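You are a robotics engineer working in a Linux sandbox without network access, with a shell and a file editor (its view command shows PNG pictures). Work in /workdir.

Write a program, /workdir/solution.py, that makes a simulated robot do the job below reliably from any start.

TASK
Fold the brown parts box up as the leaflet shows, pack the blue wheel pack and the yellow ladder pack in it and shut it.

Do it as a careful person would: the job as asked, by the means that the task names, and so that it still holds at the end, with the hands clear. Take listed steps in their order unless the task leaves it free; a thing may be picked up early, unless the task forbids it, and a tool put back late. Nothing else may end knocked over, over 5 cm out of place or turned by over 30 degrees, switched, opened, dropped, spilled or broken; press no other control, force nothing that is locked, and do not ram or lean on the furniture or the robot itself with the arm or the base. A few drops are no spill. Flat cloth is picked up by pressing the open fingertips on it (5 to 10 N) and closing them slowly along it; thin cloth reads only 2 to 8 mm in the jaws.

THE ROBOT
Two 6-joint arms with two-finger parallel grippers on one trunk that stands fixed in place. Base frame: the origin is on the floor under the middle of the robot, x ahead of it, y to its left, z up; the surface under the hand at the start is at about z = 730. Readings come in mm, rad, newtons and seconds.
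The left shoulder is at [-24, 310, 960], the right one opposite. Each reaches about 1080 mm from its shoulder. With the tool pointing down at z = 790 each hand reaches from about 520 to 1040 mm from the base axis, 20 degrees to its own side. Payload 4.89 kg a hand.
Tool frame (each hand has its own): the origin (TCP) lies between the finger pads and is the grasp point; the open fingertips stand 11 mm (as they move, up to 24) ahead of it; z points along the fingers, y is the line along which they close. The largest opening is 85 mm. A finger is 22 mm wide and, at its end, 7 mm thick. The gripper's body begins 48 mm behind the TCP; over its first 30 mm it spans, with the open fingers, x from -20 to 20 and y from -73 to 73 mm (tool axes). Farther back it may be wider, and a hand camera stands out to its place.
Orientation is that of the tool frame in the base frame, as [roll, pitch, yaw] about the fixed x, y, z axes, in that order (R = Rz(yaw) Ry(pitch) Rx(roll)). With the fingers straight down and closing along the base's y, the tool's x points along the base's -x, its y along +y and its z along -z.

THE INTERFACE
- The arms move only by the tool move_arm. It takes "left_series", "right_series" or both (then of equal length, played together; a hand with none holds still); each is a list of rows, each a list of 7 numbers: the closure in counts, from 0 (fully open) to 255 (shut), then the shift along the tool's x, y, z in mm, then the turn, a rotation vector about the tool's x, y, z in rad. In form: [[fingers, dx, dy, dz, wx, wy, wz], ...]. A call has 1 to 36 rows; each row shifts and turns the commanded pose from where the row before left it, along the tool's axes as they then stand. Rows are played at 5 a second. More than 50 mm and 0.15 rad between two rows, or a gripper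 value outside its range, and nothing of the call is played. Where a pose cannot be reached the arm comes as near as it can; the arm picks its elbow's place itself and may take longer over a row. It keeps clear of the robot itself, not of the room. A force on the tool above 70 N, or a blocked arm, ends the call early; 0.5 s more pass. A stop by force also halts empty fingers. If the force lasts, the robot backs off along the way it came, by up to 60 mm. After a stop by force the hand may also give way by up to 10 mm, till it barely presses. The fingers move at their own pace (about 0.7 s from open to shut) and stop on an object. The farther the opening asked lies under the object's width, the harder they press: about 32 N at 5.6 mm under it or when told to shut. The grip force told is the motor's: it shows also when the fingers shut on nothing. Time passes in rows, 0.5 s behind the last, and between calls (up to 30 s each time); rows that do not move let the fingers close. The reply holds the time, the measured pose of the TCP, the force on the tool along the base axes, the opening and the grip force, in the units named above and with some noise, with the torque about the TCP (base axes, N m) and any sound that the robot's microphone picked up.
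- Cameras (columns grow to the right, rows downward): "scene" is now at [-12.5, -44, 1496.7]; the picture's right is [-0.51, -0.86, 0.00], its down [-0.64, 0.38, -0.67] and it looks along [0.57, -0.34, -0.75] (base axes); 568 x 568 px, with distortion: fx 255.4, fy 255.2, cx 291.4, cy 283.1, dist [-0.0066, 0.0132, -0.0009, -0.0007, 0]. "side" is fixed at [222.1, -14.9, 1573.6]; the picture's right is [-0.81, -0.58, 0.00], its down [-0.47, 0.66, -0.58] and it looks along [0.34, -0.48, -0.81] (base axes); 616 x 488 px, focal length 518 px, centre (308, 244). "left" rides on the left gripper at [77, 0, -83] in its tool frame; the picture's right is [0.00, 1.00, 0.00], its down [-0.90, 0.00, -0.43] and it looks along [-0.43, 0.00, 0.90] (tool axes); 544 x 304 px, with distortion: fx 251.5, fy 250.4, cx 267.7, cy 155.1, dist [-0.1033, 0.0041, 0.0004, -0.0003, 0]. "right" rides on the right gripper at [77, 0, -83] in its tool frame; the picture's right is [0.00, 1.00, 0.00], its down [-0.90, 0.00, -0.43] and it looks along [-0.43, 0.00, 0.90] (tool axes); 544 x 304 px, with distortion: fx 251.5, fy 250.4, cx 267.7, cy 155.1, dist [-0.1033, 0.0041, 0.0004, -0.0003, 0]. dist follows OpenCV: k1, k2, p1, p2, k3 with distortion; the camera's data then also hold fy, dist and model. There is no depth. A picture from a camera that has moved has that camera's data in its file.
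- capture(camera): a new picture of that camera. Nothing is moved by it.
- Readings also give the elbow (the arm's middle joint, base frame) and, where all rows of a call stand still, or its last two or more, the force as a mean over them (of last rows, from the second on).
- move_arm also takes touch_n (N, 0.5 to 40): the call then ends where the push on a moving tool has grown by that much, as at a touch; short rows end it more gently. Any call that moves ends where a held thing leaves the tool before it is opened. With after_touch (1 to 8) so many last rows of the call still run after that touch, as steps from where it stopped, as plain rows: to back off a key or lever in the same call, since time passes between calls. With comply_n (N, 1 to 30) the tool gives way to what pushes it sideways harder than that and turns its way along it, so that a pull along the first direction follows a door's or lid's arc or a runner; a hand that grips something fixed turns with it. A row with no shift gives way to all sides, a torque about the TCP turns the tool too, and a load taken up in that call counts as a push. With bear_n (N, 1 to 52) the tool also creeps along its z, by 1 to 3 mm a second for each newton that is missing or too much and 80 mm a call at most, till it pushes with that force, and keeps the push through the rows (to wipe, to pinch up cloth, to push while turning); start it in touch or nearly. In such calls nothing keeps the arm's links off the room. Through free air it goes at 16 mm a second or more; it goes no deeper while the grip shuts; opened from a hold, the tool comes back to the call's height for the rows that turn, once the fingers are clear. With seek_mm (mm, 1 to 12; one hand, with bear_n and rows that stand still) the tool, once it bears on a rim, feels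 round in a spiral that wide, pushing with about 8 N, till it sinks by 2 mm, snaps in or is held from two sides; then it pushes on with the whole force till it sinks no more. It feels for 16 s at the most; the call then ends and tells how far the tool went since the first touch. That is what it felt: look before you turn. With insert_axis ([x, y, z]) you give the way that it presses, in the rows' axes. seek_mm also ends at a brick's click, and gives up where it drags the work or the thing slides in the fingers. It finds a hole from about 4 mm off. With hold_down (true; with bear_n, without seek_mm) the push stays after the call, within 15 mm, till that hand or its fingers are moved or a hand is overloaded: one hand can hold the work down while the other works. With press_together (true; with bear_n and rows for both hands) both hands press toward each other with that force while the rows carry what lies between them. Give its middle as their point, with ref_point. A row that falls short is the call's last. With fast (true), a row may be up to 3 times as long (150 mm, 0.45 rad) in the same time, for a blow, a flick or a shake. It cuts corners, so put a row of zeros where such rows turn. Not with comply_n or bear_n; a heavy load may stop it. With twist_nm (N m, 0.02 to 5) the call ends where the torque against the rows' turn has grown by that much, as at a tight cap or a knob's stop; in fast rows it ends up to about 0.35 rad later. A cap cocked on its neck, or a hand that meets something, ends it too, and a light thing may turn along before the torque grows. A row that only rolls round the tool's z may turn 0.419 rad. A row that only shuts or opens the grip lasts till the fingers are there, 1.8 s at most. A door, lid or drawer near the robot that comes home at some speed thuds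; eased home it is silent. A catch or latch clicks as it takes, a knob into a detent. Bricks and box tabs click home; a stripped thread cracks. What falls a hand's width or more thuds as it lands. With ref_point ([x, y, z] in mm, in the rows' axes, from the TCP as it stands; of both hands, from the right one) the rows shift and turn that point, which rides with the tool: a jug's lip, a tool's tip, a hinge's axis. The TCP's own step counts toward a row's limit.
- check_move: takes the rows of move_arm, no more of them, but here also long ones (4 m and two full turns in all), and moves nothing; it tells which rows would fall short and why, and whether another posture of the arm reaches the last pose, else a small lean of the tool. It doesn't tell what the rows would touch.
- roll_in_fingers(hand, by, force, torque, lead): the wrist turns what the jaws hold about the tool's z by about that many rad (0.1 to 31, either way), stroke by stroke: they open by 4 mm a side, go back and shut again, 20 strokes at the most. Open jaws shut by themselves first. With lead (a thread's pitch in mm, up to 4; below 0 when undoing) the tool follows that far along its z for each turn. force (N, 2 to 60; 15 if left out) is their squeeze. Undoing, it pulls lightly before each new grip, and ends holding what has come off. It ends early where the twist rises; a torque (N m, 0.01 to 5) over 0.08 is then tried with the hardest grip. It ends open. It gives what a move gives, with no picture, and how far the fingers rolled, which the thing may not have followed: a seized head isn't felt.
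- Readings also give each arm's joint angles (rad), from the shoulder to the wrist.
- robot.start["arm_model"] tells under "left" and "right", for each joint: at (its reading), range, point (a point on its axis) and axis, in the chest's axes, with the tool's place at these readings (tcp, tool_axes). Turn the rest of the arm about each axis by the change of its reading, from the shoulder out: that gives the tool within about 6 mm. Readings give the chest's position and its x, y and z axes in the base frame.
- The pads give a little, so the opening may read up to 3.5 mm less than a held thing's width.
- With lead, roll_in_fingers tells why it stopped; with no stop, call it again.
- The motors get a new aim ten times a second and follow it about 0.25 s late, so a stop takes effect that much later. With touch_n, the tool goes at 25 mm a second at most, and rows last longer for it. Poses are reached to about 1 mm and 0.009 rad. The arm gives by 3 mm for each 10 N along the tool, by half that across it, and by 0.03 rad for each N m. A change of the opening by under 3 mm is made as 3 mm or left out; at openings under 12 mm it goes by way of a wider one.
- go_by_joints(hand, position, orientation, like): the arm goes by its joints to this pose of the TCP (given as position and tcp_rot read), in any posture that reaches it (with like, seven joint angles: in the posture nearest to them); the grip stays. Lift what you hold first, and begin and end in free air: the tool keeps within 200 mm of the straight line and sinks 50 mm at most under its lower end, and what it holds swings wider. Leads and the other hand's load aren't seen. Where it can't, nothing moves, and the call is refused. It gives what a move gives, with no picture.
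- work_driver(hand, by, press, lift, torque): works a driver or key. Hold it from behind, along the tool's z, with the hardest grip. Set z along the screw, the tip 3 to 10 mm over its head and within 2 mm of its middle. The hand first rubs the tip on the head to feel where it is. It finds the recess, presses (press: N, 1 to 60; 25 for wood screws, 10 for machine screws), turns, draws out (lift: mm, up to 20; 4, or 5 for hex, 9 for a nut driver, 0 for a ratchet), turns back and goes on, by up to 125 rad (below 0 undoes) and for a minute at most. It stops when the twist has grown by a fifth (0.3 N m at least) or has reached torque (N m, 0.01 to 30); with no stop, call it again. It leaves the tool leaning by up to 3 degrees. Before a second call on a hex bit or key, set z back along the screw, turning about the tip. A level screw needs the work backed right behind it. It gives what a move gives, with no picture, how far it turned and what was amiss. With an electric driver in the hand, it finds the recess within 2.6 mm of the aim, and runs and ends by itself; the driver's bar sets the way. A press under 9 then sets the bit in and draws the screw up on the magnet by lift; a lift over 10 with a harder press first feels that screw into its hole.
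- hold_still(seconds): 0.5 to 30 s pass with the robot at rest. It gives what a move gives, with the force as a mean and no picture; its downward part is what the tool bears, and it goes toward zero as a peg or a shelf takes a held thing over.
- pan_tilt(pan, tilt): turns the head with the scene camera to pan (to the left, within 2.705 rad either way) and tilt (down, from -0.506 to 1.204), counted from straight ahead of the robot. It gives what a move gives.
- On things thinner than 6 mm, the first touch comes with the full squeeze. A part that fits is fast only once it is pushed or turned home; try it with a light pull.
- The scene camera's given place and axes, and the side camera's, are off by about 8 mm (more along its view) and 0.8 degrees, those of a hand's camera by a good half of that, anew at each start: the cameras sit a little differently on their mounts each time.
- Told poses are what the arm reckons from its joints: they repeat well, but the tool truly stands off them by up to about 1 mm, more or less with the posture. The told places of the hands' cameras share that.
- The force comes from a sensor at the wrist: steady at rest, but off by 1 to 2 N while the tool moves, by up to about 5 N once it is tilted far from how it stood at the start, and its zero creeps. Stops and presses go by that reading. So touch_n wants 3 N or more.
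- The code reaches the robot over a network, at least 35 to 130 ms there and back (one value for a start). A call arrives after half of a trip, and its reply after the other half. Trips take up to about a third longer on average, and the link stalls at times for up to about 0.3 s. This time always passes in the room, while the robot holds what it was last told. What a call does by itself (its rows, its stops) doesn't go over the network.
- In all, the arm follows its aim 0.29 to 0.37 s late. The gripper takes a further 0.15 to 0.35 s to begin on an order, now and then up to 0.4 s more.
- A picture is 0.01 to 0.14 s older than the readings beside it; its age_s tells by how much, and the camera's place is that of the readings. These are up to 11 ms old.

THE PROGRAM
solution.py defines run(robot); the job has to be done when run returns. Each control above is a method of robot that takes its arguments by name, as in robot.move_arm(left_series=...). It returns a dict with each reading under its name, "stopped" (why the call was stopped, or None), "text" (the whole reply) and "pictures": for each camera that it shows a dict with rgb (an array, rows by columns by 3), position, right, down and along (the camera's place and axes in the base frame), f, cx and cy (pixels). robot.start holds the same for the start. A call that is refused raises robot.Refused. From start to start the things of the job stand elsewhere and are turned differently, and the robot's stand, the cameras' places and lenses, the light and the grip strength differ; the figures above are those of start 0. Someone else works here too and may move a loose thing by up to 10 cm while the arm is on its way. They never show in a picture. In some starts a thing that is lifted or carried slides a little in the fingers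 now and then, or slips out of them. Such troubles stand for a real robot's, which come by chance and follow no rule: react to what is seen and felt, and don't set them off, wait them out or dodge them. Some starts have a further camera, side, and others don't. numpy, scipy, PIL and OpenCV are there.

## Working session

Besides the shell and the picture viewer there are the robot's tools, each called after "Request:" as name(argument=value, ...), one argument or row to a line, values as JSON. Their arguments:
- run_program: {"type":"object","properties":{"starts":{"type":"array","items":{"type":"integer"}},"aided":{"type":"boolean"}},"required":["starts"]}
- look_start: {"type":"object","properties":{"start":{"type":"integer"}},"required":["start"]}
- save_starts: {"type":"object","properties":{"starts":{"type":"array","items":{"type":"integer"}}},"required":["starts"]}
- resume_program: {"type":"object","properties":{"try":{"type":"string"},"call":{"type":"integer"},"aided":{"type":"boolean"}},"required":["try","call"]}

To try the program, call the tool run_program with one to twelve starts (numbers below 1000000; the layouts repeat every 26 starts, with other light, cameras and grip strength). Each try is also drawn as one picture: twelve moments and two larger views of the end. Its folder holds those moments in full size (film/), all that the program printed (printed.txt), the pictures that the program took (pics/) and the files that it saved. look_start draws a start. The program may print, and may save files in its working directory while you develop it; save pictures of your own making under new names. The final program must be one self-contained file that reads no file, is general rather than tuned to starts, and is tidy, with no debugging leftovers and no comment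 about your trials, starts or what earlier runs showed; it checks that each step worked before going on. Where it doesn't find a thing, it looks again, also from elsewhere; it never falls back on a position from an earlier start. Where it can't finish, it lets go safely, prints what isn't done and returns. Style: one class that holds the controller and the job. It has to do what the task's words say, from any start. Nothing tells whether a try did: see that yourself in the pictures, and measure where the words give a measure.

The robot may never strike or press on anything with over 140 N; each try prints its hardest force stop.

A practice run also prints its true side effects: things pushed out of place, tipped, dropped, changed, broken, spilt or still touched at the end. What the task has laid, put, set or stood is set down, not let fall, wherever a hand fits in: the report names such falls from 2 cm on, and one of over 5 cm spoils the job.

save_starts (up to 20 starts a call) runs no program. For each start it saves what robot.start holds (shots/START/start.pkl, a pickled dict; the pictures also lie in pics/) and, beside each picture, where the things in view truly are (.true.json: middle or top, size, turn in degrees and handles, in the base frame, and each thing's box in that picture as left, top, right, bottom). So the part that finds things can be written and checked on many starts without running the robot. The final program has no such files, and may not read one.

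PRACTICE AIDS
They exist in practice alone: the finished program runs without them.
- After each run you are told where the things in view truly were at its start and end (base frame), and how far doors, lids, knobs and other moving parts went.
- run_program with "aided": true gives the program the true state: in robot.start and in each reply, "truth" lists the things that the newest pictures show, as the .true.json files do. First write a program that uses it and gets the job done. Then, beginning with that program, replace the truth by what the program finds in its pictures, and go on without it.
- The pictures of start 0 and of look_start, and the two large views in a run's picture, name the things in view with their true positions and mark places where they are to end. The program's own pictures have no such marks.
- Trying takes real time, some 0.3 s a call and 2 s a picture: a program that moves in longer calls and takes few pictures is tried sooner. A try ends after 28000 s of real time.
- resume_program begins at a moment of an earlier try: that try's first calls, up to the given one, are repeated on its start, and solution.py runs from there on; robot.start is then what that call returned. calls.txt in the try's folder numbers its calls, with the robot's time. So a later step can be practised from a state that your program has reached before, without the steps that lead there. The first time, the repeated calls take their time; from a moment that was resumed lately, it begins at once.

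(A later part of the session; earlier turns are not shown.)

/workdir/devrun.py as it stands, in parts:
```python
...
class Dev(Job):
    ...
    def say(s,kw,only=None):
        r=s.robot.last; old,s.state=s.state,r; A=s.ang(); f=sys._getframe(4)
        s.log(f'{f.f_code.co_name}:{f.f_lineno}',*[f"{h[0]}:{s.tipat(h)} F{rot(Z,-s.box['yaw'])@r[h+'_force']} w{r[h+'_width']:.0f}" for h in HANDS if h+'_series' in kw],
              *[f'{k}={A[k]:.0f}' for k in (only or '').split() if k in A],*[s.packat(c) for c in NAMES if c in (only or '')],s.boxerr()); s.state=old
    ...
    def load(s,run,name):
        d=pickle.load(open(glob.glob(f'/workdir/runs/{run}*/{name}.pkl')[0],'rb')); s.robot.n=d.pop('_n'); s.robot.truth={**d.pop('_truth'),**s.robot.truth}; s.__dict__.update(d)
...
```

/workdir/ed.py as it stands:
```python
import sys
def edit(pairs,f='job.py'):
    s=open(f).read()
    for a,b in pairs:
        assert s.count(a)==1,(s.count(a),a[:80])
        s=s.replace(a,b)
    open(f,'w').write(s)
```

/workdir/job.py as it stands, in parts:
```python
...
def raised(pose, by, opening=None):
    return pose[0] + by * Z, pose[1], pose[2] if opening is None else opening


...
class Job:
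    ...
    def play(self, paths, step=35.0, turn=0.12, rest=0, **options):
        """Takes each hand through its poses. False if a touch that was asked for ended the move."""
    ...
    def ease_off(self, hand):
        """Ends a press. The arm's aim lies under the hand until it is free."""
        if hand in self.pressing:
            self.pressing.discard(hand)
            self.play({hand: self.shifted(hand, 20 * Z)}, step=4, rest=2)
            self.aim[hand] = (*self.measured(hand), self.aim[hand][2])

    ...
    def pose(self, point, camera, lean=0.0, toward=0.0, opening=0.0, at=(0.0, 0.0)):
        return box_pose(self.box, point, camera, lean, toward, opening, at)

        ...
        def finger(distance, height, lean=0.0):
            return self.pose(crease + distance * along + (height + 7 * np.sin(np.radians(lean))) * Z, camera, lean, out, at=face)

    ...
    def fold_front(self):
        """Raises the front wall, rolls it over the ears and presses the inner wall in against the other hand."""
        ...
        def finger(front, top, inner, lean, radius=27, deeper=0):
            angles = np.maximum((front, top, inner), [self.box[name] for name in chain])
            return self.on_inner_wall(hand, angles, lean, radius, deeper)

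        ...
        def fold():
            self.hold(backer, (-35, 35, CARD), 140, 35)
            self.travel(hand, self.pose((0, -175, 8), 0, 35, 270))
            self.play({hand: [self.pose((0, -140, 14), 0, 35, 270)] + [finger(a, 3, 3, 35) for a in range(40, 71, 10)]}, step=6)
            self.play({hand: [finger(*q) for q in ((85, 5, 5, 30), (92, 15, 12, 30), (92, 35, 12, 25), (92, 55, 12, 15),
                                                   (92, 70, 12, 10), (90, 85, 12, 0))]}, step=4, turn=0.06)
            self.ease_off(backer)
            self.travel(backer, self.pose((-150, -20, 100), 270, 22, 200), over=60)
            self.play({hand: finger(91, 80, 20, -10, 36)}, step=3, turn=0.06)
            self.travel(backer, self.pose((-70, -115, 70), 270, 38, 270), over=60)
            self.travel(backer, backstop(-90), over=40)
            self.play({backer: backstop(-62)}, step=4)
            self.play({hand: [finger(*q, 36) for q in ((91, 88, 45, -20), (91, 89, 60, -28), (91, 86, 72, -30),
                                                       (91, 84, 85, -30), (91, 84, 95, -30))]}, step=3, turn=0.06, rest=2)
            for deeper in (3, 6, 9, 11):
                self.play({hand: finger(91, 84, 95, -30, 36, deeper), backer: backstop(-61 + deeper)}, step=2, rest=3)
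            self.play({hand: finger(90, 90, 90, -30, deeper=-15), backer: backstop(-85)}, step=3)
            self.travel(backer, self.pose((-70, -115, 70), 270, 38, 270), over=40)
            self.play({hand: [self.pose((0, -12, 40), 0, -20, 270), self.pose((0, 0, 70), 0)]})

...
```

```bash
cd /workdir; cat devrun.py; cat summ.py; cat solution.py; head -c 5000 runs/052_start43/printed.txt
```

```text
import pickle,glob,sys,time,numpy as np
import job as J
from job import *
np.set_printoptions(precision=1,suppress=True,linewidth=200)
SHORT={'left side':'LS','right side':'RS','left front ear':'LFE','right front ear':'RFE','left back ear':'LBE','right back ear':'RBE','front wall':'FW','wall top':'WT','inner wall':'IW','back wall':'BW','lid':'LID','lid flap':'FL','left lid wing':'LW','right lid wing':'RW'}
MINE={k.replace('lid flap','flap').replace(' lid wing',' wing'):v for k,v in SHORT.items()}
KNOWN={'stopped','text','t','chest position','chest axes','head pan, tilt','truth','pictures'}
NAMES={'blue':'blue wheel pack','yellow':'yellow ladder pack'}
class Counted:
    def __init__(s,robot): s.r=robot; s.n=0; s.start=robot.start; s.Refused=robot.Refused; s.truth={}; s.last=robot.start; s.take(robot.start); s.verbose=0; s.pics=[]
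    def take(s,r):
        for t in r.get('truth',[]):
            o=s.truth.get(t['name'])
            if o and 'size' in t and 'centre' in t and s.n and getattr(s,'watch',True):
                d=np.linalg.norm(np.subtract(t['centre'],o['centre']))
                near=min(np.linalg.norm(np.subtract(r[h+'_position'],t['centre'])) for h in HANDS); f=sys._getframe(2); w=[]
                while f and len(w)<4: w.append(f.f_code.co_name); f=f.f_back
                if d>15 and (near>190 or ('travel' in w and 'put_in' not in w) or ('put_in' in w and near>60)): print(f"  MOVED {t['name']} {d:.0f} call {s.n} t{r['t']:.0f} near {near:.0f}",*w[1:])
            s.truth[t['name']]={**t,'_n':s.n}
    def __getattr__(s,k):
        if k=='watch': raise AttributeError
        f=getattr(s.r,k)
        def g(**kw):
            s.n+=1; r0=f(**kw); r=s.last={**s.last,**r0} if k=='capture' else r0; s.take(r)
            if k=='capture': s.pics.append((s.n,kw['camera'],r['pictures'][kw['camera']],dict(s.truth)))
            odd=[f'{k}: {v}'[:120] for k,v in r.items() if k not in KNOWN and not k.endswith(('_position','_tcp_rot','_force','_moment','_width','_joint angles','_elbow','z of','mean force','pressing with')) and not k.startswith(('stopped','stops so'))]
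            if k!='capture' and ((r['stopped'] and 'was asked' not in r['stopped']) or odd):
                f_=sys._getframe(2); w=[]
                while f_ and len(w)<2 and 'job' in f_.f_code.co_filename: w.append(f'{f_.f_code.co_name}:{f_.f_lineno}'); f_=f_.f_back
                print('  !',s.n,f"t{r['t']:.0f}",*w,(r['stopped'] or '')[:90],odd or '')
            if s.verbose and k=='move_arm': s.verbose(kw)
            return r0
        return g
class Dev(Job):
    def __init__(s,robot): super().__init__(Counted(robot))
    def ang(s): return {SHORT[n[16:]]:t['now'] for n,t in s.robot.truth.items() if 'now' in t}
    def boxerr(s):
        b=s.robot.truth.get('brown parts box')
        if not b: return ''
        c=box_shape(s.box)[0].mean(0); e=rot(Z,-s.box['yaw'])@(c-b['centre'])
        return f"err({e[0]:.1f},{e[1]:.1f},{e[2]:.1f},{wrap(s.box['yaw']-b['yaw']):.1f})"+(f" tilt{b['tilt']}" if b['tilt'] else '')
    def log(s,*a): print(s.robot.n,f"t{s.robot.last['t']:.0f}",*a)
    def look(s,expected=None,hands=HANDS):
        try: super().look(expected,hands)
        finally:
            A=s.ang(); s.log('look',s.boxerr(),f"seen {s.box.get('seen')} clash {s.box.get('clash',0):.3f}",*[f"{MINE.get(k,k)}={s.box[k]:.0f}/{A.get(MINE.get(k),np.nan):.0f}" for k in expected or {}])
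    def measure(s,views,*g):
        r=super().measure(views,*g); b=s.box if r else fit(box_shape,s.box,views,BOX_STEPS)
        if not r or sys._getframe(1).f_code.co_name!='look': s.log('measure',r,s.boxerr(),f"seen {b['seen']} clash {b['clash']:.3f}")
        return r
    def see_blank(s,hand):
        super().see_blank(hand); s.log('blank',hand[0],f"{s.box['x']:.0f} {s.box['y']:.0f} {s.box['yaw']:.0f}",s.boxerr(),f"seen {s.box['seen']} clash {s.box['clash']:.3f}")
    def survey(s):
        super().survey(); s.log('work place',*[round(s.work_place[k]) for k in('x','y','yaw')])
    def calibrate(s):
        super().calibrate(); s.log('calib',s.boxerr(),s.mounts['left'],s.mounts['right'])
    def see_pack(s,pack,view):
        p=fit(pack_shape,pack,[view],PACK_STEPS); r=super().see_pack(pack,view); t=s.robot.truth.get(NAMES[pack['colour']])
        s.log('pack',pack['colour'],'ok' if r else 'NO',f"seen {p['seen']} clash {p['clash']:.2f} pitch {p['pitch']:.0f}",t and f"err{place_of(p)-t['centre']} {wrap(2*(p['yaw']-t['yaw']))/2:.1f} tilt{t['tilt']} at{s.local(np.array(t['centre'])).round()}")
        return r
    def packat(s,c):
        t=s.robot.truth[NAMES[c]]; return f"{c[0]}{s.local(np.array(t['centre'])).round().astype(int)} y{wrap(2*(t['yaw']-s.box['yaw']))/2:.0f} t{t['tilt']}"
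    def tipat(s,h):
        p,r=s.measured(h); return s.local(p+r[:,2]*tip_depth(s.state[h+'_width']))
    def say(s,kw,only=None):
        r=s.robot.last; old,s.state=s.state,r; A=s.ang(); f=sys._getframe(4)
        s.log(f'{f.f_code.co_name}:{f.f_lineno}',*[f"{h[0]}:{s.tipat(h)} F{rot(Z,-s.box['yaw'])@r[h+'_force']} w{r[h+'_width']:.0f}" for h in HANDS if h+'_series' in kw],
              *[f'{k}={A[k]:.0f}' for k in (only or '').split() if k in A],*[s.packat(c) for c in NAMES if c in (only or '')],s.boxerr()); s.state=old
    def save(s,name):
        d={k:v for k,v in s.__dict__.items() if k not in('robot','state')}; d['_n']=s.robot.n; d['_truth']=s.robot.truth
        pickle.dump(d,open(name+'.pkl','wb'))
    def load(s,run,name):
        d=pickle.load(open(glob.glob(f'/workdir/runs/{run}*/{name}.pkl')[0],'rb')); s.robot.n=d.pop('_n'); s.robot.truth={**d.pop('_truth'),**s.robot.truth}; s.__dict__.update(d)
    def go(s,first=0,last=99,verbose={}):
        try:
            for i,(name,step) in enumerate(s.steps()):
                if first<=i<=last:
                    s.robot.verbose=(lambda kw,i=i:s.say(kw,verbose[i])) if i in verbose else 0
                    step(); s.save(f'cp{i}'); s.log(f'== {i}',name)
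        except RuntimeError as e: print('STOPPED',e)
        finally:
            print(*[f'{k}={v:.0f}' for k,v in s.ang().items()])
            pickle.dump(s.robot.pics,open('pics.pkl','wb'))
def quiet():
    sys.stdout=open('log.txt','w',buffering=1)
def start(**k):
    def f(robot): quiet(); Dev(robot).go(**k)
    return f
def resume(run,after,**k):
    def f(robot):
        quiet(); j=Dev(robot); j.load(run,f'cp{after}'); j.go(first=after+1,**k)
    return f
import sys,glob,re
# summ.py RUN : digest of log.txt (only what is unusual)
for d in sorted(glob.glob(f'/workdir/runs/{sys.argv[1]}*')):
    try: L=open(d+'/log.txt').read().splitlines()
    except FileNotFoundError: print(d,'no log'); continue
    print('##',d.split('/')[-1]); out=[]; worst=[0,0,0]; blanks=0; seen=set()
    for l in L:
        m=re.search(r'err\(([-\d.]+),([-\d.]+),([-\d.]+),([-\d.]+)\)',l)
        if ' look ' in l or ' calib ' in l or ' measure True' in l:
            e=[abs(float(m.group(i))) for i in (1,2,4)]; worst=[max(a,b) for a,b in zip(worst,e)]
            c=re.search(r'clash ([\d.]+)',l)
            if max(e)>3.5 or (c and float(c.group(1))>.03): print('  ',l[:150])
            if ' calib ' in l: out.append('cal'+m.group(0)[3:])
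            out+=[a for a in l.split() if re.match(r'(FW|BW|LID)=',a) and '=-' not in a]
        elif ' blank ' in l: blanks+=1
        elif '==' in l: out.append(f'{l.split()[3]}:{l.split()[0]}')
        elif ' pack ' in l and ' ok ' in l:
            p=re.search(r'pitch (-?\d+) err\[\s*([-\d.]+)\s+([-\d.]+)\s+([-\d.]+)\s*\]',l); out.append(l.split()[3][0]+(f'({p.group(1)},{float(p.group(4)):.0f})' if p and (abs(int(p.group(1)))>6 or abs(float(p.group(4)))>8) else ''))
            if p and max(abs(float(p.group(2))),abs(float(p.group(3))))>5.5: print('  ',l[:150])
        elif 'click' in l or 'work place' in l: out.append('click' if 'click' in l else l.split(' ',4)[4])
        elif 'drag' in l and 'held thing' in l: pass
        elif re.match(r'[A-Z]+=',l): out.append('END '+' '.join(a for a in l.split() if re.match('(FW|BW|LID|FL)=',a)))
        else:
            k=re.sub(r'[\d.]+','',l)[:60]
            if k not in seen or 'MOVED' in l: print('  ',l[:190])
            seen.add(k)
    print('  blanks',blanks,'worst',worst,*out)
import sys; sys.path.insert(0,'/workdir')
from devrun import *
def run(robot):
    j=Dev(robot); j.load('051_start43','cp7'); s=j
    j.robot.verbose=lambda kw:j.say(kw,'FW WT IW LFE RFE')
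    s.until=lambda d,a,e:a()
    play=s.play
    def stepwise(paths,**k):
        f=sys._getframe(1)
        if f.f_code.co_name=='fold' and isinstance(paths.get('right'),list):
            for p in paths['right']: play({'right':p},**k)
        else: return play(paths,**k)
    s.play=stepwise
    s.fold_front()
133 t307 stepwise:12 l:[-35.8  35.   57.7] F[ 1.  -0.1  1.9] w0 FW=23 WT=1 IW=1 LFE=76 RFE=75 err(0.5,0.4,0.6,0.3)
134 t309 stepwise:12 l:[-35.7  35.3  13.4] F[ 1.1 -0.8  1.3] w0 FW=23 WT=1 IW=1 LFE=76 RFE=75 err(0.5,0.4,0.6,0.3)
135 t311 stepwise:12 l:[-35.6  35.6   8.4] F[ 1.  -0.5  2.4] w0 FW=23 WT=1 IW=1 LFE=76 RFE=75 err(0.5,0.4,0.6,0.3)
136 t313 stepwise:12 l:[-35.5  35.7   7.6] F[ 1.1 -7.4 34.7] w0 FW=23 WT=1 IW=1 LFE=74 RFE=75 err(0.5,0.4,0.6,0.3)
137 t316 stepwise:12 r:[   1.1 -176.2   53.2] F[-1.4  0.3  2. ] w0 FW=23 WT=1 IW=1 LFE=74 RFE=75 err(0.5,0.4,0.6,0.3)
138 t318 stepwise:12 r:[   1.4 -176.1    8. ] F[-1.4  0.2  2.4] w0 FW=23 WT=1 IW=1 LFE=74 RFE=75 err(0.5,0.4,0.6,0.3)
139 t321 stepwise:11 r:[   0.8 -141.6   14.2] F[-1.8 -0.6  1.4] w0 FW=25 WT=1 IW=1 LFE=74 RFE=75 err(0.4,-0.6,0.6,0.3)
140 t323 stepwise:11 r:[   0.8 -132.    54.8] F[-1.4 -3.   3.1] w0 FW=39 WT=4 IW=3 LFE=76 RFE=76 err(0.4,-0.6,0.6,0.3)
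141 t325 stepwise:11 r:[   0.9 -120.6   63.5] F[-1.  -0.9  0.8] w0 FW=47 WT=4 IW=4 LFE=79 RFE=79 err(0.4,-0.6,0.6,0.3)
142 t326 stepwise:11 r:[   0.1 -108.6   71.7] F[-1.8 -2.1  1.5] w0 FW=56 WT=6 IW=5 LFE=82 RFE=81 err(0.4,-0.6,0.6,0.3)
143 t327 stepwise:11 r:[  0.6 -94.7  77.6] F[-2.6 -2.   2.2] w0 FW=65 WT=7 IW=6 LFE=84 RFE=84 err(0.4,-0.6,0.6,0.3)
144 t330 stepwise:11 r:[  0.1 -70.7  82.2] F[-2.3 -1.2  1.2] w0 FW=81 WT=8 IW=6 LFE=88 RFE=88 err(0.4,-0.6,0.6,0.3)
145 t331 stepwise:11 r:[  0.7 -50.6  78.4] F[ 0.6 -3.1  3.1] w0 FW=91 WT=13 IW=10 LFE=93 RFE=93 err(0.4,-0.6,0.6,0.3)
146 t333 stepwise:11 r:[  0.3 -38.6  71.6] F[-1.4 -3.   3.4] w0 FW=92 WT=29 IW=13 LFE=103 RFE=102 err(0.4,-0.6,0.6,0.3)
147 t334 stepwise:11 r:[  0.3 -31.2  62. ] F[-1.  -1.5  4.8] w0 FW=92 WT=50 IW=13 LFE=101 RFE=101 err(0.4,-0.6,0.6,0.3)
148 t336 stepwise:11 r:[  0.3 -28.4  55. ] F[-0.9 -2.5  7. ] w0 FW=92 WT=54 IW=23 LFE=100 RFE=100 err(0.4,-0.6,0.6,0.3)
149 t337 stepwise:11 r:[  0.3 -27.3  48.1] F[ 0.4 -0.8  7.8] w0 FW=91 WT=57 IW=34 LFE=99 RFE=99 err(0.4,-0.6,0.6,0.3)
150 t339 stepwise:12 l:[-35.7  35.2  15.1] F[ 1.1 -0.8  1.2] w0 FW=91 WT=58 IW=35 LFE=99 RFE=99 err(0.4,-0.6,0.6,0.3)
151 t344 stepwise:12 l:[-150.6  -20.4   99.2] F[ 1.9 -0.   0.6] w0 FW=91 WT=60 IW=35 LFE=99 RFE=99 err(0.4,-0.6,0.6,0.3)
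152 t346 stepwise:12 r:[ -0.3 -18.4  41.9] F[-0.7 -2.5  5.6] w0 FW=91 WT=60 IW=40 LFE=97 RFE=97 err(0.3,-1.6,0.6,0.3)
153 t348 stepwise:12 l:[ -70.4 -115.7   69.5] F[ 0.3  0.8 -0.7] w0 FW=91 WT=61 IW=40 LFE=97 RFE=97 err(0.3,-1.6,0.6,0.3)
154 t349 stepwise:12 l:[ -0.5 -97.   47.1] F[ 0.6  1.5 -1.1] w0 FW=91 WT=62 IW=40 LFE=97 RFE=97 err(0.3,-1.6,0.6,0.3)
155 t351 stepwise:12 l:[ -0.8 -96.4  33.5] F[ 0.2  1.1 -1.7] w0 FW=91 WT=62 IW=40 LFE=97 RFE=97 err(0.3,-1.6,0.6,0.3)
156 t353 stepwise:12 l:[ -0.  -68.9  33.6] F[ 1.1  0.9 -0.8] w0 FW=91 WT=62 IW=39 LFE=97 RFE=97 err(0.3,-1.6,0.6,0.3)
157 t355 stepwise:11 r:[  0.  -24.3  24.7] F[ 0.4 -0.   3.2] w0 FW=90 WT=88 IW=40 LFE=93 RFE=93 err(0.3,-1.6,0.6,0.3)
158 t357 stepwise:11 r:[  0.1 -30.5  18.5] F[-0.4  0.5  4. ] w0 FW=90 WT=97 IW=45 LFE=91 RFE=91 err(0.3,-1.6,0.6,0.3)
159 t358 stepwise:11 r:[  0.3 -34.3  16.1] F[-0.9  2.1  2.8] w0 FW=90 WT=98 IW=52 LFE=90 RFE=90 err(0.4,-0.6,0.6,0.3)
160 t360 stepwise:11 r:[  0.2 -38.5  14.6] F[-0.9  5.9  1.5] w0 FW=90 WT=98 IW=57 LFE=90 RFE=90 err(0.5,0.4,0.6,0.3)
161 t361 stepwise:11 r:[  0.5 -40.9  14.4] F[-1.  11.4  2. ] w0 FW=90 WT=97 IW=58 LFE=90 RFE=90 err(-0.4,2.5,0.6,0.3)
162 t363 stepwise:12 l:[  0.1 -72.5  34.5] F[  2.8 -21.8   1.4] w0 r:[  0.7 -40.7  15.3] F[-2.8 21.4  1.2] w0 FW=91 WT=95 IW=60 LFE=90 RFE=90 err(-0.4,2.5,-0.4,0.3)
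163 t365 stepwise:12 l:[  0.2 -68.8  33.5] F[  1.6 -18.5  -0.5] w0 r:[  1.1 -44.8  15.6] F[-1.3 16.8  2.8] w0 FW=91 WT=69 IW=107 LFE=90 RFE=90 err(-0.7,-1.5,0.6,0.3)
164 t366 stepwise:12 l:[  0.6 -67.6  33.9] F[  2.  -26.3   2.1] w0 r:[  1.3 -45.1  15.3] F[-2.  24.8  0. ] w0 FW=91 WT=73 IW=107 LFE=90 RFE=90 err(-0.8,-2.5,-0.4,0.3)
165 t368 stepwise:12 l:[  0.8 -67.4  34. ] F[  2.2 -33.3   2.5] w0 r:[  1.4 -45.   15.5] F[-2.6 32.1  0.7] w0 FW=91 WT=73 IW=107 LFE=90 RFE=90 err(-0.8,-2.5,-0.4,0.3)
166 t372 stepwise:12 l:[ -0.9 -92.1  33.2] F[ 1.   1.2 -1.3] w0 r:[  0.6 -32.3  20.7] F[-0.2 -1.5  0.3] w0 FW=90 WT=77 IW=102 LFE=90 RFE=90 err(0.5,0.4,0.6,0.3)
167 t373 stepwise:12 l:[ -70.7 -116.3   69.8] F[ 1.5  1.1 -1.3] w0 FW=90 WT=77 IW=102 LFE=90 RFE=90 err(0.5,0.4,0.6,0.3)
168 t375 stepwise:11 r:[  0.3 -12.5  40.5] F[-0.1 -1.  -0.4] w0 FW=90 WT=77 IW=102 LFE=90 RFE=90 err(0.5,0.4,0.6,0.3)
169 t376 stepwise:11 r:[ 0.6 -0.6 70.3] F[-0.5 -0.7  0.4] w0 FW=90 WT=77 IW=102 LFE=90 RFE=90 err(0.5,0.4,0.6,0.3)
```

```bash
cd /workdir; cat > solution.py <<'EOF'
import sys; sys.path.insert(0,'/workdir')
from devrun import *
def run(robot):
    j=Dev(robot); j.load('051_start43','cp7'); s=j
    j.robot.verbose=lambda kw:j.say(kw,'FW WT IW LFE RFE LS RS')
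    s.until=lambda d,a,e:a()
    s.fold_front()
EOF
grep -n "" runs/051_start43/log.txt | sed -n 1,60p | cut -c1-170
```

```text
1:3 t5 blank l 726 82 332 err(0.0,0.0,0.5,0.2) seen 529 clash 0.000
2:6 t5 work place 610 130 -86
3:6 t5 == 0 find the blank
4:  ! 13 t20 drag:688 lay_out:704 stopped in row 4 (left hand): the held thing left the tool; the commanded pose is now the  
5:15 t23 blank l 638 101 333 err(0.4,-0.2,-0.5,-0.1) seen 495 clash 0.000
6:  ! 21 t42 drag:687 lay_out:704 stopped in row 3 (left hand): the held thing left the tool; the commanded pose is now the  
7:  ! 23 t46 drag:688 lay_out:704 stopped in row 4 (left hand): the held thing left the tool; the commanded pose is now the  
8:25 t49 blank l 605 131 279 err(1.5,2.8,-0.5,0.7) seen 432 clash 0.001
9:  ! 31 t63 drag:688 lay_out:704 stopped in row 4 (left hand): the held thing left the tool; the commanded pose is now the  
10:33 t66 blank l 607 131 274 err(1.6,3.0,0.5,0.5) seen 426 clash 0.000
11:33 t66 == 1 lay the blank within reach
12:57 t114 calib err(-0.1,0.7,0.6,0.7) [ 2.5 -1.3  8.   0.1  0.2 -0.1] [ 6.2 -0.5  4.8 -0.3  0.1 -0.3]
13:57 t114 == 2 measure the blank
14:75 t158 look err(-0.4,0.1,0.6,0.7) seen 1733 clash 0.004 LS=90/87 LFE=-42/-39 LBE=-38/-39
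15:75 t158 == 3 fold the left side up
16:93 t204 look err(0.1,0.1,-0.4,0.7) seen 1851 clash 0.004 RS=90/87 RFE=-41/-38 RBE=-39/-38
17:93 t204 == 4 fold the right side up
18:107 t241 look err(0.1,-0.0,0.6,0.8) seen 1817 clash 0.004 RFE=77/76 RS=85/81
19:107 t241 == 5 fold the right front ear in
20:121 t278 look err(-0.2,-0.1,0.6,0.8) seen 1768 clash 0.003 LFE=77/74 LS=85/84
21:121 t278 == 6 fold the left front ear in
22:132 t304 look err(0.5,0.4,0.6,0.3) seen 1660 clash 0.006 FW=23/23
23:132 t304 == 7 crease the front wall
24:159 t371 look err(0.2,1.2,0.6,0.3) seen 1647 clash 0.007 FW=51/52 WT=46/33 IW=58/70
25:186 t437 look err(0.7,0.7,-0.4,0.6) seen 1717 clash 0.007 FW=52/52 WT=40/33 IW=66/72
26:213 t502 look err(0.2,0.6,0.6,-0.1) seen 1676 clash 0.006 FW=52/52 WT=40/33 IW=67/73
27:STOPPED it doesn't stay as it is folded
28:LW=0 LBE=-38 LID=-0 BW=0 FL=-0 LS=87 RW=0 RBE=-37 IW=73 LFE=85 WT=33 RS=86 FW=52 RFE=84
```

Request:
resume_program(
  try="051_start43",
  call=132,
  aided=true,
)

```text
start 43: the program ran to its end; ended at 364 s after 23 calls; force stops 0; side effects: none; picture: runs/053_start43/film.png
truly, at the start (base frame, mm): brown parts box middle [726.0, 82.0, 731.0], turned -28.0 degrees; blue wheel pack middle [1030.0, -55.0, 747.0], turned -11.0 degrees; brown parts box inside top [727.0, 84.0, 733.0], turned -28.0 degrees; yellow ladder pack middle [1013.0, -144.0, 747.0], turned -11.0 degrees; brown parts box left lid wing middle [721.0, 271.0, 731.0], turned to 0.0 degrees (shut 90.0, open 0.0); brown parts box left back ear middle [674.0, 204.0, 731.0], turned to 0.0 degrees (shut 90.0, open 0.0); brown parts box lid middle [802.0, 225.0, 731.0], turned to -0.0 degrees (shut 90.0, open 0.0); brown parts box back wall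 middle [765.0, 156.0, 731.0], turned to -0.0 degrees (shut 90.0, open 0.0); brown parts box lid flap middle [836.0, 290.0, 731.0], turned to 0.0 degrees (shut 90.0, open 0.0); brown parts box left side middle [635.0, 131.0, 731.0], turned to 0.0 degrees (shut 90.0, open 0.0); brown parts box right lid wing middle [885.0, 184.0, 731.0], turned to 0.0 degrees (shut 90.0, open 0.0); brown parts box right back ear middle [856.0, 107.0, 731.0], turned to 0.0 degrees (shut 90.0, open 0.0); brown parts box inner wall middle [664.0, -35.0, 731.0], turned to 0.0 degrees (shut 90.0, open 0.0); brown parts box left front ear middle [595.0, 55.0, 731.0], turned to -0.0 degrees (shut 90.0, open 0.0); brown parts box wall top middle [676.0, -13.0, 731.0], turned to -0.0 degrees (shut 90.0, open 0.0); brown parts box right side middle [818.0, 34.0, 731.0], turned to 0.0 degrees (shut 90.0, open 0.0)
truly, at the end (base frame, mm): brown parts box middle [600.0, 135.0, 731.0], turned -86.0 degrees; blue wheel pack middle [1030.0, -55.0, 747.0], turned -11.0 degrees; brown parts box inside top [602.0, 135.0, 733.0], turned -86.0 degrees; yellow ladder pack middle [1013.0, -144.0, 747.0], turned -11.0 degrees; brown parts box inner wall middle [531.0, 130.0, 781.0], turned to 68.7 degrees (shut 90.0, open 0.0); brown parts box left front ear middle [536.0, 186.0, 755.0], turned to 84.6 degrees (shut 90.0, open 0.0); brown parts box wall top middle [512.0, 129.0, 769.0], turned to 35.6 degrees (shut 90.0, open 0.0); brown parts box right side middle [606.0, 52.0, 753.0], turned to 86.4 degrees (shut 90.0, open 0.0); brown parts box front wall middle [525.0, 130.0, 749.0], turned to 51.9 degrees (shut 90.0, open 0.0); brown parts box left side middle [595.0, 217.0, 753.0], turned to 86.7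 degrees (shut 90.0, open 0.0); brown parts box right front ear middle [543.0, 75.0, 755.0], turned to 84.3 degrees (shut 90.0, open 0.0); brown parts box back wall middle [683.0, 140.0, 731.0], turned to 0.0 degrees (shut 90.0, open 0.0); brown parts box right back ear middle [684.0, 43.0, 752.0], turned to -36.9 degrees (shut 90.0, open 0.0); brown parts box left back ear middle [671.0, 238.0, 752.0], turned to -38.5 degrees (shut 90.0, open 0.0); brown parts box lid middle [761.0, 146.0, 731.0], turned to -0.0 degrees (shut 90.0, open 0.0); brown parts box right lid wing middle [770.0, 53.0, 732.0], turned to 0.6 degrees (shut 90.0, open 0.0)
truly, parts that move: brown parts box left lid wing turns from 90 (shut) to 0 (open) degrees: 0 at the start, 0 to 0.6 on the way, 0.6 at the end; brown parts box left back ear turns from 90 (shut) to 0 (open) degrees: 0 at the start, -38.6 to 0 on the way, -38.5 at the end; brown parts box lid turns from 90 (shut) to 0 (open) degrees: -0 at the start, -0 to -0 on the way, -0 at the end; brown parts box back wall turns from 90 (shut) to 0 (open) degrees: -0 at the start, -0 to 1.1 on the way, 0 at the end; brown parts box lid flap turns from 90 (shut) to 0 (open) degrees: 0 at the start, 0 to 0 on the way, 0 at the end; brown parts box left side turns from 90 (shut) to 0 (open) degrees: 0 at the start, 0 to 87.9 on the way, 86.7 at the end; brown parts box right lid wing turns from 90 (shut) to 0 (open) degrees: 0 at the start, 0 to 0.6 on the way, 0.6 at the end; brown parts box right back ear turns from 90 (shut) to 0 (open) degrees: 0 at the start, -37 to 0 on the way, -36.9 at the end
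[-1.3  0.3  2.2] w0 FW=23 WT=1 IW=1 LFE=74 RFE=75 LS=86 RS=81 err(0.5,0.4,0.6,0.3)
139 t324 fold:841 r:[ -0.1 -93.9  77.9] F[-1.8 -1.9  2.1] w0 FW=66 WT=7 IW=6 LFE=84 RFE=84 LS=82 RS=81 err(0.4,-0.6,0.6,0.3)
140 t330 fold:842 r:[ -0.1 -26.5  47.9] F[ 1.9 -1.1  8.6] w0 FW=91 WT=55 IW=37 LFE=99 RFE=99 LS=83 RS=83 err(0.4,-0.6,0.6,0.3)
141 t333 ease_off:456 l:[-35.8  34.3  14.5] F[ 1.4 -0.4  1.6] w0 FW=91 WT=55 IW=38 LFE=99 RFE=99 LS=83 RS=83 err(0.4,-0.6,0.6,0.3)
142 t338 travel:475 l:[-150.8  -20.3  100. ] F[1.8 0.1 0.8] w0 FW=91 WT=57 IW=38 LFE=99 RFE=99 LS=84 RS=84 err(0.4,-0.6,0.6,0.3)
143 t339 fold:846 r:[ -0.5 -17.6  41.9] F[-1.3 -2.   4.9] w0 FW=91 WT=57 IW=44 LFE=97 RFE=97 LS=84 RS=84 err(0.3,-1.6,0.6,0.3)
144 t342 travel:475 l:[ -70.3 -115.1   70.7] F[ 0.5  0.9 -0.7] w0 FW=91 WT=58 IW=43 LFE=97 RFE=97 LS=84 RS=84 err(0.3,-1.6,0.6,0.3)
145 t343 travel:475 l:[ -0.4 -95.7  48.2] F[ 0.3  1.2 -1.2] w0 FW=91 WT=58 IW=42 LFE=97 RFE=97 LS=84 RS=84 err(0.3,-1.6,0.6,0.3)
146 t344 travel:476 l:[ -0.4 -96.   34.6] F[ 0.6  1.1 -1.5] w0 FW=91 WT=58 IW=42 LFE=97 RFE=97 LS=84 RS=84 err(0.3,-1.6,0.6,0.3)
147 t346 fold:849 l:[ -0.1 -68.4  34.4] F[ 1.6 -0.9 -1.3] w0 FW=91 WT=59 IW=42 LFE=97 RFE=97 LS=84 RS=84 err(0.3,-1.6,0.6,0.3)
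148 t351 fold:850 r:[ -0.  -42.8  13.1] F[-1.   3.9  0.6] w0 FW=91 WT=64 IW=106 LFE=91 RFE=91 LS=88 RS=88 err(0.4,-0.6,-0.4,0.3)
149 t352 fold:853 l:[  0.5 -67.1  35.2] F[ 1.2 -9.7  1.5] w0 r:[  0.4 -44.6  13. ] F[-0.5  9.4 -1.3] w0 FW=91 WT=64 IW=116 LFE=90 RFE=90 LS=88 RS=88 err(0.2,-2.6,-0.4,0.3)
150 t354 fold:853 l:[  0.6 -66.6  35.6] F[  2.  -17.8   2.4] w0 r:[  0.5 -44.4  13.4] F[-1.8 17.1 -0.8] w0 FW=91 WT=63 IW=116 LFE=90 RFE=90 LS=88 RS=88 err(0.2,-2.6,-0.4,0.3)
151 t356 fold:853 l:[  0.3 -66.3  36.4] F[  0.7 -25.    4.3] w0 r:[  0.6 -44.3  14.1] F[-0.2 24.4 -1.9] w0 FW=91 WT=63 IW=117 LFE=90 RFE=90 LS=88 RS=88 err(0.2,-2.6,-0.4,0.3) tilt1
152 t357 fold:853 l:[  0.7 -66.2  36.8] F[  1.1 -30.7   4.8] w0 r:[  1.2 -44.1  14.8] F[-0.4 29.2 -1.5] w0 FW=91 WT=62 IW=118 LFE=90 RFE=90 LS=88 RS=88 err(0.2,-2.6,-1.4,0.3) tilt1
153 t361 fold:854 l:[ -0.  -91.2  34.6] F[ 1.1  0.9 -1.6] w0 r:[ -0.9 -31.4  21.1] F[-0.1 -1.8  1.1] w0 FW=81 WT=43 IW=86 LFE=89 RFE=89 LS=88 RS=88 err(2.0,7.3,0.6,0.3)
154 t363 travel:475 l:[ -69.7 -115.6   70.5] F[ 1.2  1.1 -1. ] w0 FW=80 WT=43 IW=85 LFE=89 RFE=89 LS=88 RS=88 err(2.1,8.3,0.6,0.3)
155 t364 fold:856 r:[-0.   0.5 70.1] F[-0.1  0.   0.6] w0 FW=52 WT=36 IW=69 LFE=85 RFE=84 LS=87 RS=86 err(2.1,8.3,0.6,0.3)
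```

```bash
cd /workdir; cp job.py job_v3.py; python3 - <<'EOF'
from ed import edit
edit([("""(92, 70, 12, 10), (90, 85, 12, 0))]}, step=4, turn=0.06)
            self.ease_off(backer)
""","""(92, 70, 12, 10), (90, 85, 12, 0))]}, step=4, turn=0.06)
            self.play({hand: [self.pose((0, y, z), 0) for y, z in ((-35, 46), (-42, 44), (-42, 37))]}, step=1.5, rest=3)
            self.play({hand: [self.pose((0, y, z), 0) for y, z in ((-40, 41), (-27, 39))]}, step=2)
            self.ease_off(backer)
"""),("finger(91, 80, 20, -10, 36)","finger(91, 85, 25, -10, 36)")],'job.py')
EOF
cat > solution.py <<'EOF'
import sys; sys.path.insert(0,'/workdir')
from devrun import *
def run(robot):
    j=Dev(robot); j.load('051_start43','cp7'); s=j
    j.boxerr=lambda:''
    j.robot.verbose=lambda kw:j.say(kw,'FW WT IW LFE RS') if j.robot.n>139 else 0
    s.until=lambda d,a,e:a()
    s.fold_front()
EOF
```

```text
(no output)
```

Request:
resume_program(
  try="051_start43",
  call=132,
  aided=true,
)

```text
start 43: the program ran to its end; ended at 369 s after 25 calls; force stops 0; side effects: none; picture: runs/054_start43/film.png
truly, at the start (base frame, mm): brown parts box middle [726.0, 82.0, 731.0], turned -28.0 degrees; blue wheel pack middle [1030.0, -55.0, 747.0], turned -11.0 degrees; brown parts box inside top [727.0, 84.0, 733.0], turned -28.0 degrees; yellow ladder pack middle [1013.0, -144.0, 747.0], turned -11.0 degrees; brown parts box left lid wing middle [721.0, 271.0, 731.0], turned to 0.0 degrees (shut 90.0, open 0.0); brown parts box left back ear middle [674.0, 204.0, 731.0], turned to 0.0 degrees (shut 90.0, open 0.0); brown parts box lid middle [802.0, 225.0, 731.0], turned to -0.0 degrees (shut 90.0, open 0.0); brown parts box back wall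 middle [765.0, 156.0, 731.0], turned to -0.0 degrees (shut 90.0, open 0.0); brown parts box lid flap middle [836.0, 290.0, 731.0], turned to 0.0 degrees (shut 90.0, open 0.0); brown parts box left side middle [635.0, 131.0, 731.0], turned to 0.0 degrees (shut 90.0, open 0.0); brown parts box right lid wing middle [885.0, 184.0, 731.0], turned to 0.0 degrees (shut 90.0, open 0.0); brown parts box right back ear middle [856.0, 107.0, 731.0], turned to 0.0 degrees (shut 90.0, open 0.0); brown parts box inner wall middle [664.0, -35.0, 731.0], turned to 0.0 degrees (shut 90.0, open 0.0); brown parts box left front ear middle [595.0, 55.0, 731.0], turned to -0.0 degrees (shut 90.0, open 0.0); brown parts box wall top middle [676.0, -13.0, 731.0], turned to -0.0 degrees (shut 90.0, open 0.0); brown parts box right side middle [818.0, 34.0, 731.0], turned to 0.0 degrees (shut 90.0, open 0.0)
truly, at the end (base frame, mm): brown parts box middle [608.0, 134.0, 731.0], turned -86.0 degrees; blue wheel pack middle [1030.0, -55.0, 747.0], turned -11.0 degrees; brown parts box inside top [610.0, 134.0, 733.0], turned -86.0 degrees; yellow ladder pack middle [1013.0, -144.0, 747.0], turned -11.0 degrees; brown parts box wall top middle [550.0, 129.0, 775.0], turned to 80.0 degrees (shut 90.0, open 0.0); brown parts box inner wall middle [554.0, 130.0, 754.0], turned to 98.9 degrees (shut 90.0, open 0.0); brown parts box front wall middle [547.0, 129.0, 753.0], turned to 89.4 degrees (shut 90.0, open 0.0); brown parts box left front ear middle [546.0, 184.0, 753.0], turned to 89.6 degrees (shut 90.0, open 0.0); brown parts box right front ear middle [554.0, 75.0, 753.0], turned to 89.6 degrees (shut 90.0, open 0.0); brown parts box right side middle [614.0, 52.0, 753.0], turned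 to 90.3 degrees (shut 90.0, open 0.0); brown parts box left side middle [603.0, 215.0, 753.0], turned to 90.3 degrees (shut 90.0, open 0.0); brown parts box back wall middle [691.0, 140.0, 731.0], turned to 0.0 degrees (shut 90.0, open 0.0); brown parts box right back ear middle [693.0, 43.0, 753.0], turned to -36.9 degrees (shut 90.0, open 0.0); brown parts box left back ear middle [679.0, 235.0, 753.0], turned to -38.5 degrees (shut 90.0, open 0.0); brown parts box lid middle [769.0, 145.0, 732.0], turned to 0.0 degrees (shut 90.0, open 0.0); brown parts box right lid wing middle [778.0, 53.0, 732.0], turned to 0.6 degrees (shut 90.0, open 0.0)
truly, parts that move: brown parts box left lid wing turns from 90 (shut) to 0 (open) degrees: 0 at the start, 0 to 0.6 on the way, 0.6 at the end; brown parts box left back ear turns from 90 (shut) to 0 (open) degrees: 0 at the start, -38.6 to 0 on the way, -38.5 at the end; brown parts box lid turns from 90 (shut) to 0 (open) degrees: -0 at the start, -0 to -0 on the way, 0 at the end; brown parts box back wall turns from 90 (shut) to 0 (open) degrees: -0 at the start, -0 to 0.3 on the way, 0 at the end; brown parts box lid flap turns from 90 (shut) to 0 (open) degrees: 0 at the start, 0 to 0 on the way, 0 at the end; brown parts box left side turns from 90 (shut) to 0 (open) degrees: 0 at the start, 0 to 90.4 on the way, 90.3 at the end; brown parts box right lid wing turns from 90 (shut) to 0 (open) degrees: 0 at the start, 0 to 0.6 on the way, 0.6 at the end; brown parts box right back ear turns from 90 (shut) to 0 (open) degrees: 0 at the start, -37 to 0 on the way, -36.9 at the end
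140 t330 fold:842 r:[  1.2 -28.6  47.5] F[0.1 0.8 5.6] w0 FW=89 WT=71 IW=21 LFE=97 RS=85 
141 t334 fold:844 r:[  1.2 -40.2  44.4] F[ 0.3  3.2 13.1] w0 FW=82 WT=76 IW=31 LFE=89 RS=87 
142 t337 fold:845 r:[  0.5 -27.8  42.9] F[-0.4 -2.7  6.4] w0 FW=91 WT=74 IW=26 LFE=99 RS=87 
143 t339 ease_off:456 l:[-35.7  35.1  15.1] F[ 1.1 -0.3  1.4] w0 FW=91 WT=78 IW=25 LFE=95 RS=88 
144 t344 travel:475 l:[-150.6  -19.6   99.9] F[1.4 0.5 0.9] w0 FW=91 WT=80 IW=23 LFE=95 RS=88 
145 t345 fold:848 r:[  0.5 -19.8  36.2] F[-0.4 -1.4  3.7] w0 FW=91 WT=84 IW=23 LFE=95 RS=88 
146 t348 travel:475 l:[ -71.4 -115.    70.4] F[ 0.8  0.9 -0.9] w0 FW=91 WT=85 IW=23 LFE=94 RS=89 
147 t349 travel:475 l:[  0.  -96.8  47.6] F[ 0.7  0.8 -0.8] w0 FW=90 WT=85 IW=23 LFE=94 RS=89 
148 t350 travel:476 l:[ -0.2 -96.4  33.9] F[ 0.7  1.  -1.1] w0 FW=90 WT=85 IW=23 LFE=94 RS=89 
149 t352 fold:851 l:[ -0.2 -69.1  33.8] F[ 0.5 -1.3 -1.3] w0 FW=91 WT=85 IW=23 LFE=94 RS=89 
150 t356 fold:852 r:[  1.  -41.1  15. ] F[-1.3 13.3  4.4] w0 FW=91 WT=98 IW=57 LFE=90 RS=90 
151 t358 fold:855 l:[  0.3 -72.3  34.2] F[  1.9 -22.4   0.8] w0 r:[  1.1 -40.9  15.5] F[-2.2 21.4  2.2] w0 FW=91 WT=97 IW=59 LFE=90 RS=90 
152 t360 fold:855 l:[  0.5 -69.1  33.7] F[  1.6 -20.3  -1.2] w0 r:[  1.6 -45.1  16.7] F[-0.9 18.4  3.7] w0 FW=91 WT=69 IW=107 LFE=90 RS=90 
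153 t362 fold:855 l:[  0.9 -67.8  33.9] F[  1.7 -26.2   0.2] w0 r:[  1.8 -45.4  15.9] F[-1.6 24.9  2.4] w0 FW=91 WT=74 IW=106 LFE=90 RS=90 
154 t363 fold:855 l:[  0.9 -67.4  34.3] F[  0.7 -31.5   1.3] w0 r:[  1.9 -45.1  16.4] F[ 0.1 29.8  1.8] w0 FW=91 WT=74 IW=106 LFE=90 RS=90 
155 t366 fold:856 l:[ -0.2 -91.9  34.3] F[ 0.7  1.8 -1.3] w0 r:[  1.3 -32.5  20.3] F[-0.9 -1.2 -0.3] w0 FW=89 WT=80 IW=99 LFE=90 RS=90 
156 t368 travel:475 l:[ -69.6 -116.2   70.5] F[ 1.4  1.2 -1.3] w0 FW=89 WT=80 IW=99 LFE=90 RS=90 
157 t369 fold:858 r:[ 0.7 -0.4 69.9] F[-0.4 -0.6  0.2] w0 FW=89 WT=80 IW=99 LFE=90 RS=90
```

```bash
cd /workdir; cat clear.py; python3 - <<'EOF'
from ed import edit
edit([("""            self.play({hand: [self.pose((0, y, z), 0) for y, z in ((-35, 46), (-42, 44), (-42, 37))]}, step=1.5, rest=3)
            self.play({hand: [self.pose((0, y, z), 0) for y, z in ((-40, 41), (-27, 39))]}, step=2)
""",""),
("finger(91, 85, 25, -10, 36)","finger(90, 85, 12, -20)"),
("""            self.play({hand: [finger(*q, 36) for q in ((91, 88, 45, -20), (91, 89, 60, -28), (91, 86, 72, -30),
""","""            self.play({hand: [finger(90, 70, 20, -25, 3), raised(finger(91, 90, 25, -25, 4), -6)]}, step=2, rest=3)
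            self.play({hand: [finger(91, 88, 30, -25, 8), finger(91, 88, 30, -25, 36)]}, step=3)
            self.play({hand: [finger(*q, 36) for q in ((91, 88, 45, -25), (91, 89, 60, -28), (91, 86, 72, -30),
""")],'job.py')
EOF
cat dry.py | head -60
```

```text
import numpy as np,itertools
from core import tip_depth
def boxes(w):
    t=tip_depth(w); h=w/2; B=[]
    for s in (1,-1):
        B.append(((-11,11),sorted((s*h,s*(h+7))),(t-38,t)))
        B.append(((-8,8),sorted((s*h,s*(h+13))),(t-42,t-8)))
        B.append(((-14,14),sorted((s*h,s*(h+24))),(t-48,t-38)))
    B+= [((-19,19),(-38-.8*h,38+.8*h),(-40,t-48)),((-20,20),(-52-.5*h,52+.5*h),(-56,-40)),((-24,24),(-63-.25*h,63+.25*h),(-80,-56)),
         ((-38,38),(-42,42),(-200,-80)),((58,102),(-22,22),(-122,-74)),((30,70),(-15,15),(-130,-105)),((-55,-25),(-20,20),(-108,-66)),((-50,50),(-50,50),(-295,-200))]
    B=np.array(B,float); return B.mean(2),(B[:,:,1]-B[:,:,0])/2
G=np.array([g for g in itertools.product((-1,-.5,0,.5,1),repeat=3) if sum(abs(v)==1 for v in g)>=2])
def points(pose):
    c,h=boxes(pose[2]); P=(c[:,None]+h[:,None]*G).reshape(-1,3); return pose[0]+P@pose[1].T
def dist(P,pose):
    c,h=boxes(pose[2]); q=np.abs(((P-pose[0])@pose[1])[:,None]-c)-h
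    return (np.linalg.norm(np.maximum(q,0),axis=2)+np.minimum(q.max(2),0)).min()
def gap(a,b): return min(dist(points(a),b),dist(points(b),a))
def low(a): return points(a)[6*len(G):,2].min()-730
import sys,clear,job as J,numpy as np
from job import *
class Fake:
    Refused=ValueError
    def __init__(s):
        s.start={'stopped':None,'text':''}; s.log=[]; s.pose={h:tip_pose(vec(480,-480*SIDE[h],1000),tool_axes(180),85.) for h in HANDS}; s.fill(s.start)
    def fill(s,d):
        for h in HANDS: d[h+'_position']=s.pose[h][0]; d[h+'_tcp_rot']=Rotation.from_matrix(s.pose[h][1]).as_euler('xyz'); d[h+'_width']=max(s.pose[h][2],3) if s.pinch else s.pose[h][2]
        return d
    pinch=False
    def move_arm(s,**k):
        ser={h:k[h+'_series'] for h in HANDS if h+'_series' in k}; f=sys._getframe(2); names=[]
        while f and len(names)<3: names.append(f'{f.f_code.co_name}:{f.f_lineno}'); f=f.f_back
        for i in range(len(next(iter(ser.values())))):
            for h,R in ser.items():
                r=R[i]; p,a,o=s.pose[h]; assert np.linalg.norm(r[1:4])<=50 and np.linalg.norm(r[4:])<=.15
                s.pose[h]=(p+a@r[1:4],a@Rotation.from_rotvec(r[4:]).as_matrix(),max(0,85.2-.3365*r[0]))
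            s.log.append((s.tag,' '.join(names),dict(s.pose),list(ser)))
        return s.fill({'stopped':None,'text':''})
class Dry(Job):
    def grip(s,h,o): s.robot.pinch=True; w=super().grip(h,o); s.robot.pinch=False; return w
    def touch(s,h,shift,newtons=3,step=1.5): s.play({h:s.shifted(h,unit(shift)*(8 if newtons==9 else 7))}); return True
    def press(s,h,n): s.play({h:s.shifted(h,-11*Z)}); s.pressing.add(h)
    def ease_off(s,h):
        if h in s.pressing: s.pressing.discard(h); s.play({h:s.shifted(h,9*Z)})
    def look(s,expected=None,hands=HANDS):
        s.box.update(expected or {})
        for h in hands: s.stand_by(h)
    def calibrate(s):
        for hand in HANDS:
            s.stand_aside(OTHER[hand]); own = 90 - 90 * SIDE[hand]
            for camera, lean, distance, y in ((180 - own, 0, 330, 45), (270, 5, 400, 45), (own, 0, 230, 0), (own, 25, 400, 40)):
                s.travel(hand, view_pose(s.world((0, y, 0)), s.box["yaw"] + camera, lean, distance))
    def pack_both(s): pass
    def seat_tabs(s): s.hold("left",(-10,-53,53),240,25)
def arm(hand,pose):
    along=pose[1][:,2]; c=pose[0]-242*along; centre=c-ARM_BASE[hand]
    side=heading(bearing(centre)+90-SIDE[hand]*np.degrees(np.arcsin(min(1,134/np.hypot(*centre[:2])))))
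    axis=unit(np.cross(along,side)); link=centre-100*axis; pl=link-side*(link@side); d=min(np.linalg.norm(pl),816); u=unit(pl)
    up=unit(Z-u*(u@Z)); a=(425**2-392**2+d*d)/2/d; el=u*a+up*np.sqrt(max(0,425**2-a*a)); off=side*np.sign(link@side); B=ARM_BASE[hand]
    return [(B+138*off,B+el+138*off,60),(B+el+7*off,B+pl+7*off,45),(B+pl,B+link,45),(B+link,c,45),(c,c+100*along,45)]
T_=np.linspace(0,1,12)[:,None]
def armgap(P):
    A,B=[[(a+T_*(b-a),r) for a,b,r in arm(h,P[h])] for h in HANDS]
    return min(np.linalg.norm(p[:,None]-q,axis=2).min()-r-s for p,r in A for q,s in B)
def dry(x,y,yaw):
    r=Fake(); j=Dry(r); j.box.update(x=x,y=y,yaw=yaw)
    for n,st in j.steps()[2:]: r.tag=n; st()
    return r.log,j
if __name__=='__main__':
    log,j=dry(*map(float,sys.argv[1:4])); out={}
    for tag,names,P,moved in log:
        d=out.setdefault(tag,{})
        def m(k,v,extra=''):
            if k not in d or v<d[k][0]: d[k]=(v,names+extra)
        for h in moved: m('reach'+h[0],spare_reach(h,P[h])); m('roll',175-abs(wrist_roll(h,P[h]))); m('low',clear.low(P[h])); m('near',np.hypot(*(P[h][0]-242*P[h][1][:,2])[:2]))
        m('arms',armgap(P))
        if np.linalg.norm(P['left'][0]-P['right'][0])<420: m('gap',clear.gap(P['left'],P['right']))
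    for t,d in out.items(): print(t[5:25].ljust(20),*[f'{k} {v:.0f}'+(f' [{n}]' if v<(15 if k[:4]!='reac' else 25) else '') for k,(v,n) in sorted(d.items())])
    print(len(log),'rows')
```

```bash
cd /workdir; python3 dry.py 610 130 -86 | grep -i "the front wa"; cat > solution.py <<'EOF'
import sys; sys.path.insert(0,'/workdir')
from devrun import *
def run(robot):
    j=Dev(robot); j.load('051_start43','cp7'); s=j
    j.boxerr=lambda:''
    j.robot.verbose=lambda kw:j.say(kw,'FW WT IW LFE RS') if j.robot.n>139 else 0
    s.until=lambda d,a,e:a()
    s.fold_front()
EOF
```

```text
e the front wall     arms 209 gap 161 low 44 near 436 reachl 138 reachr 193 roll 78
the front wall over  arms 61 gap -6 [fold:855 until:717 fold_front:860] low 26 near 303 reachl 97 reachr 48 roll 46
```

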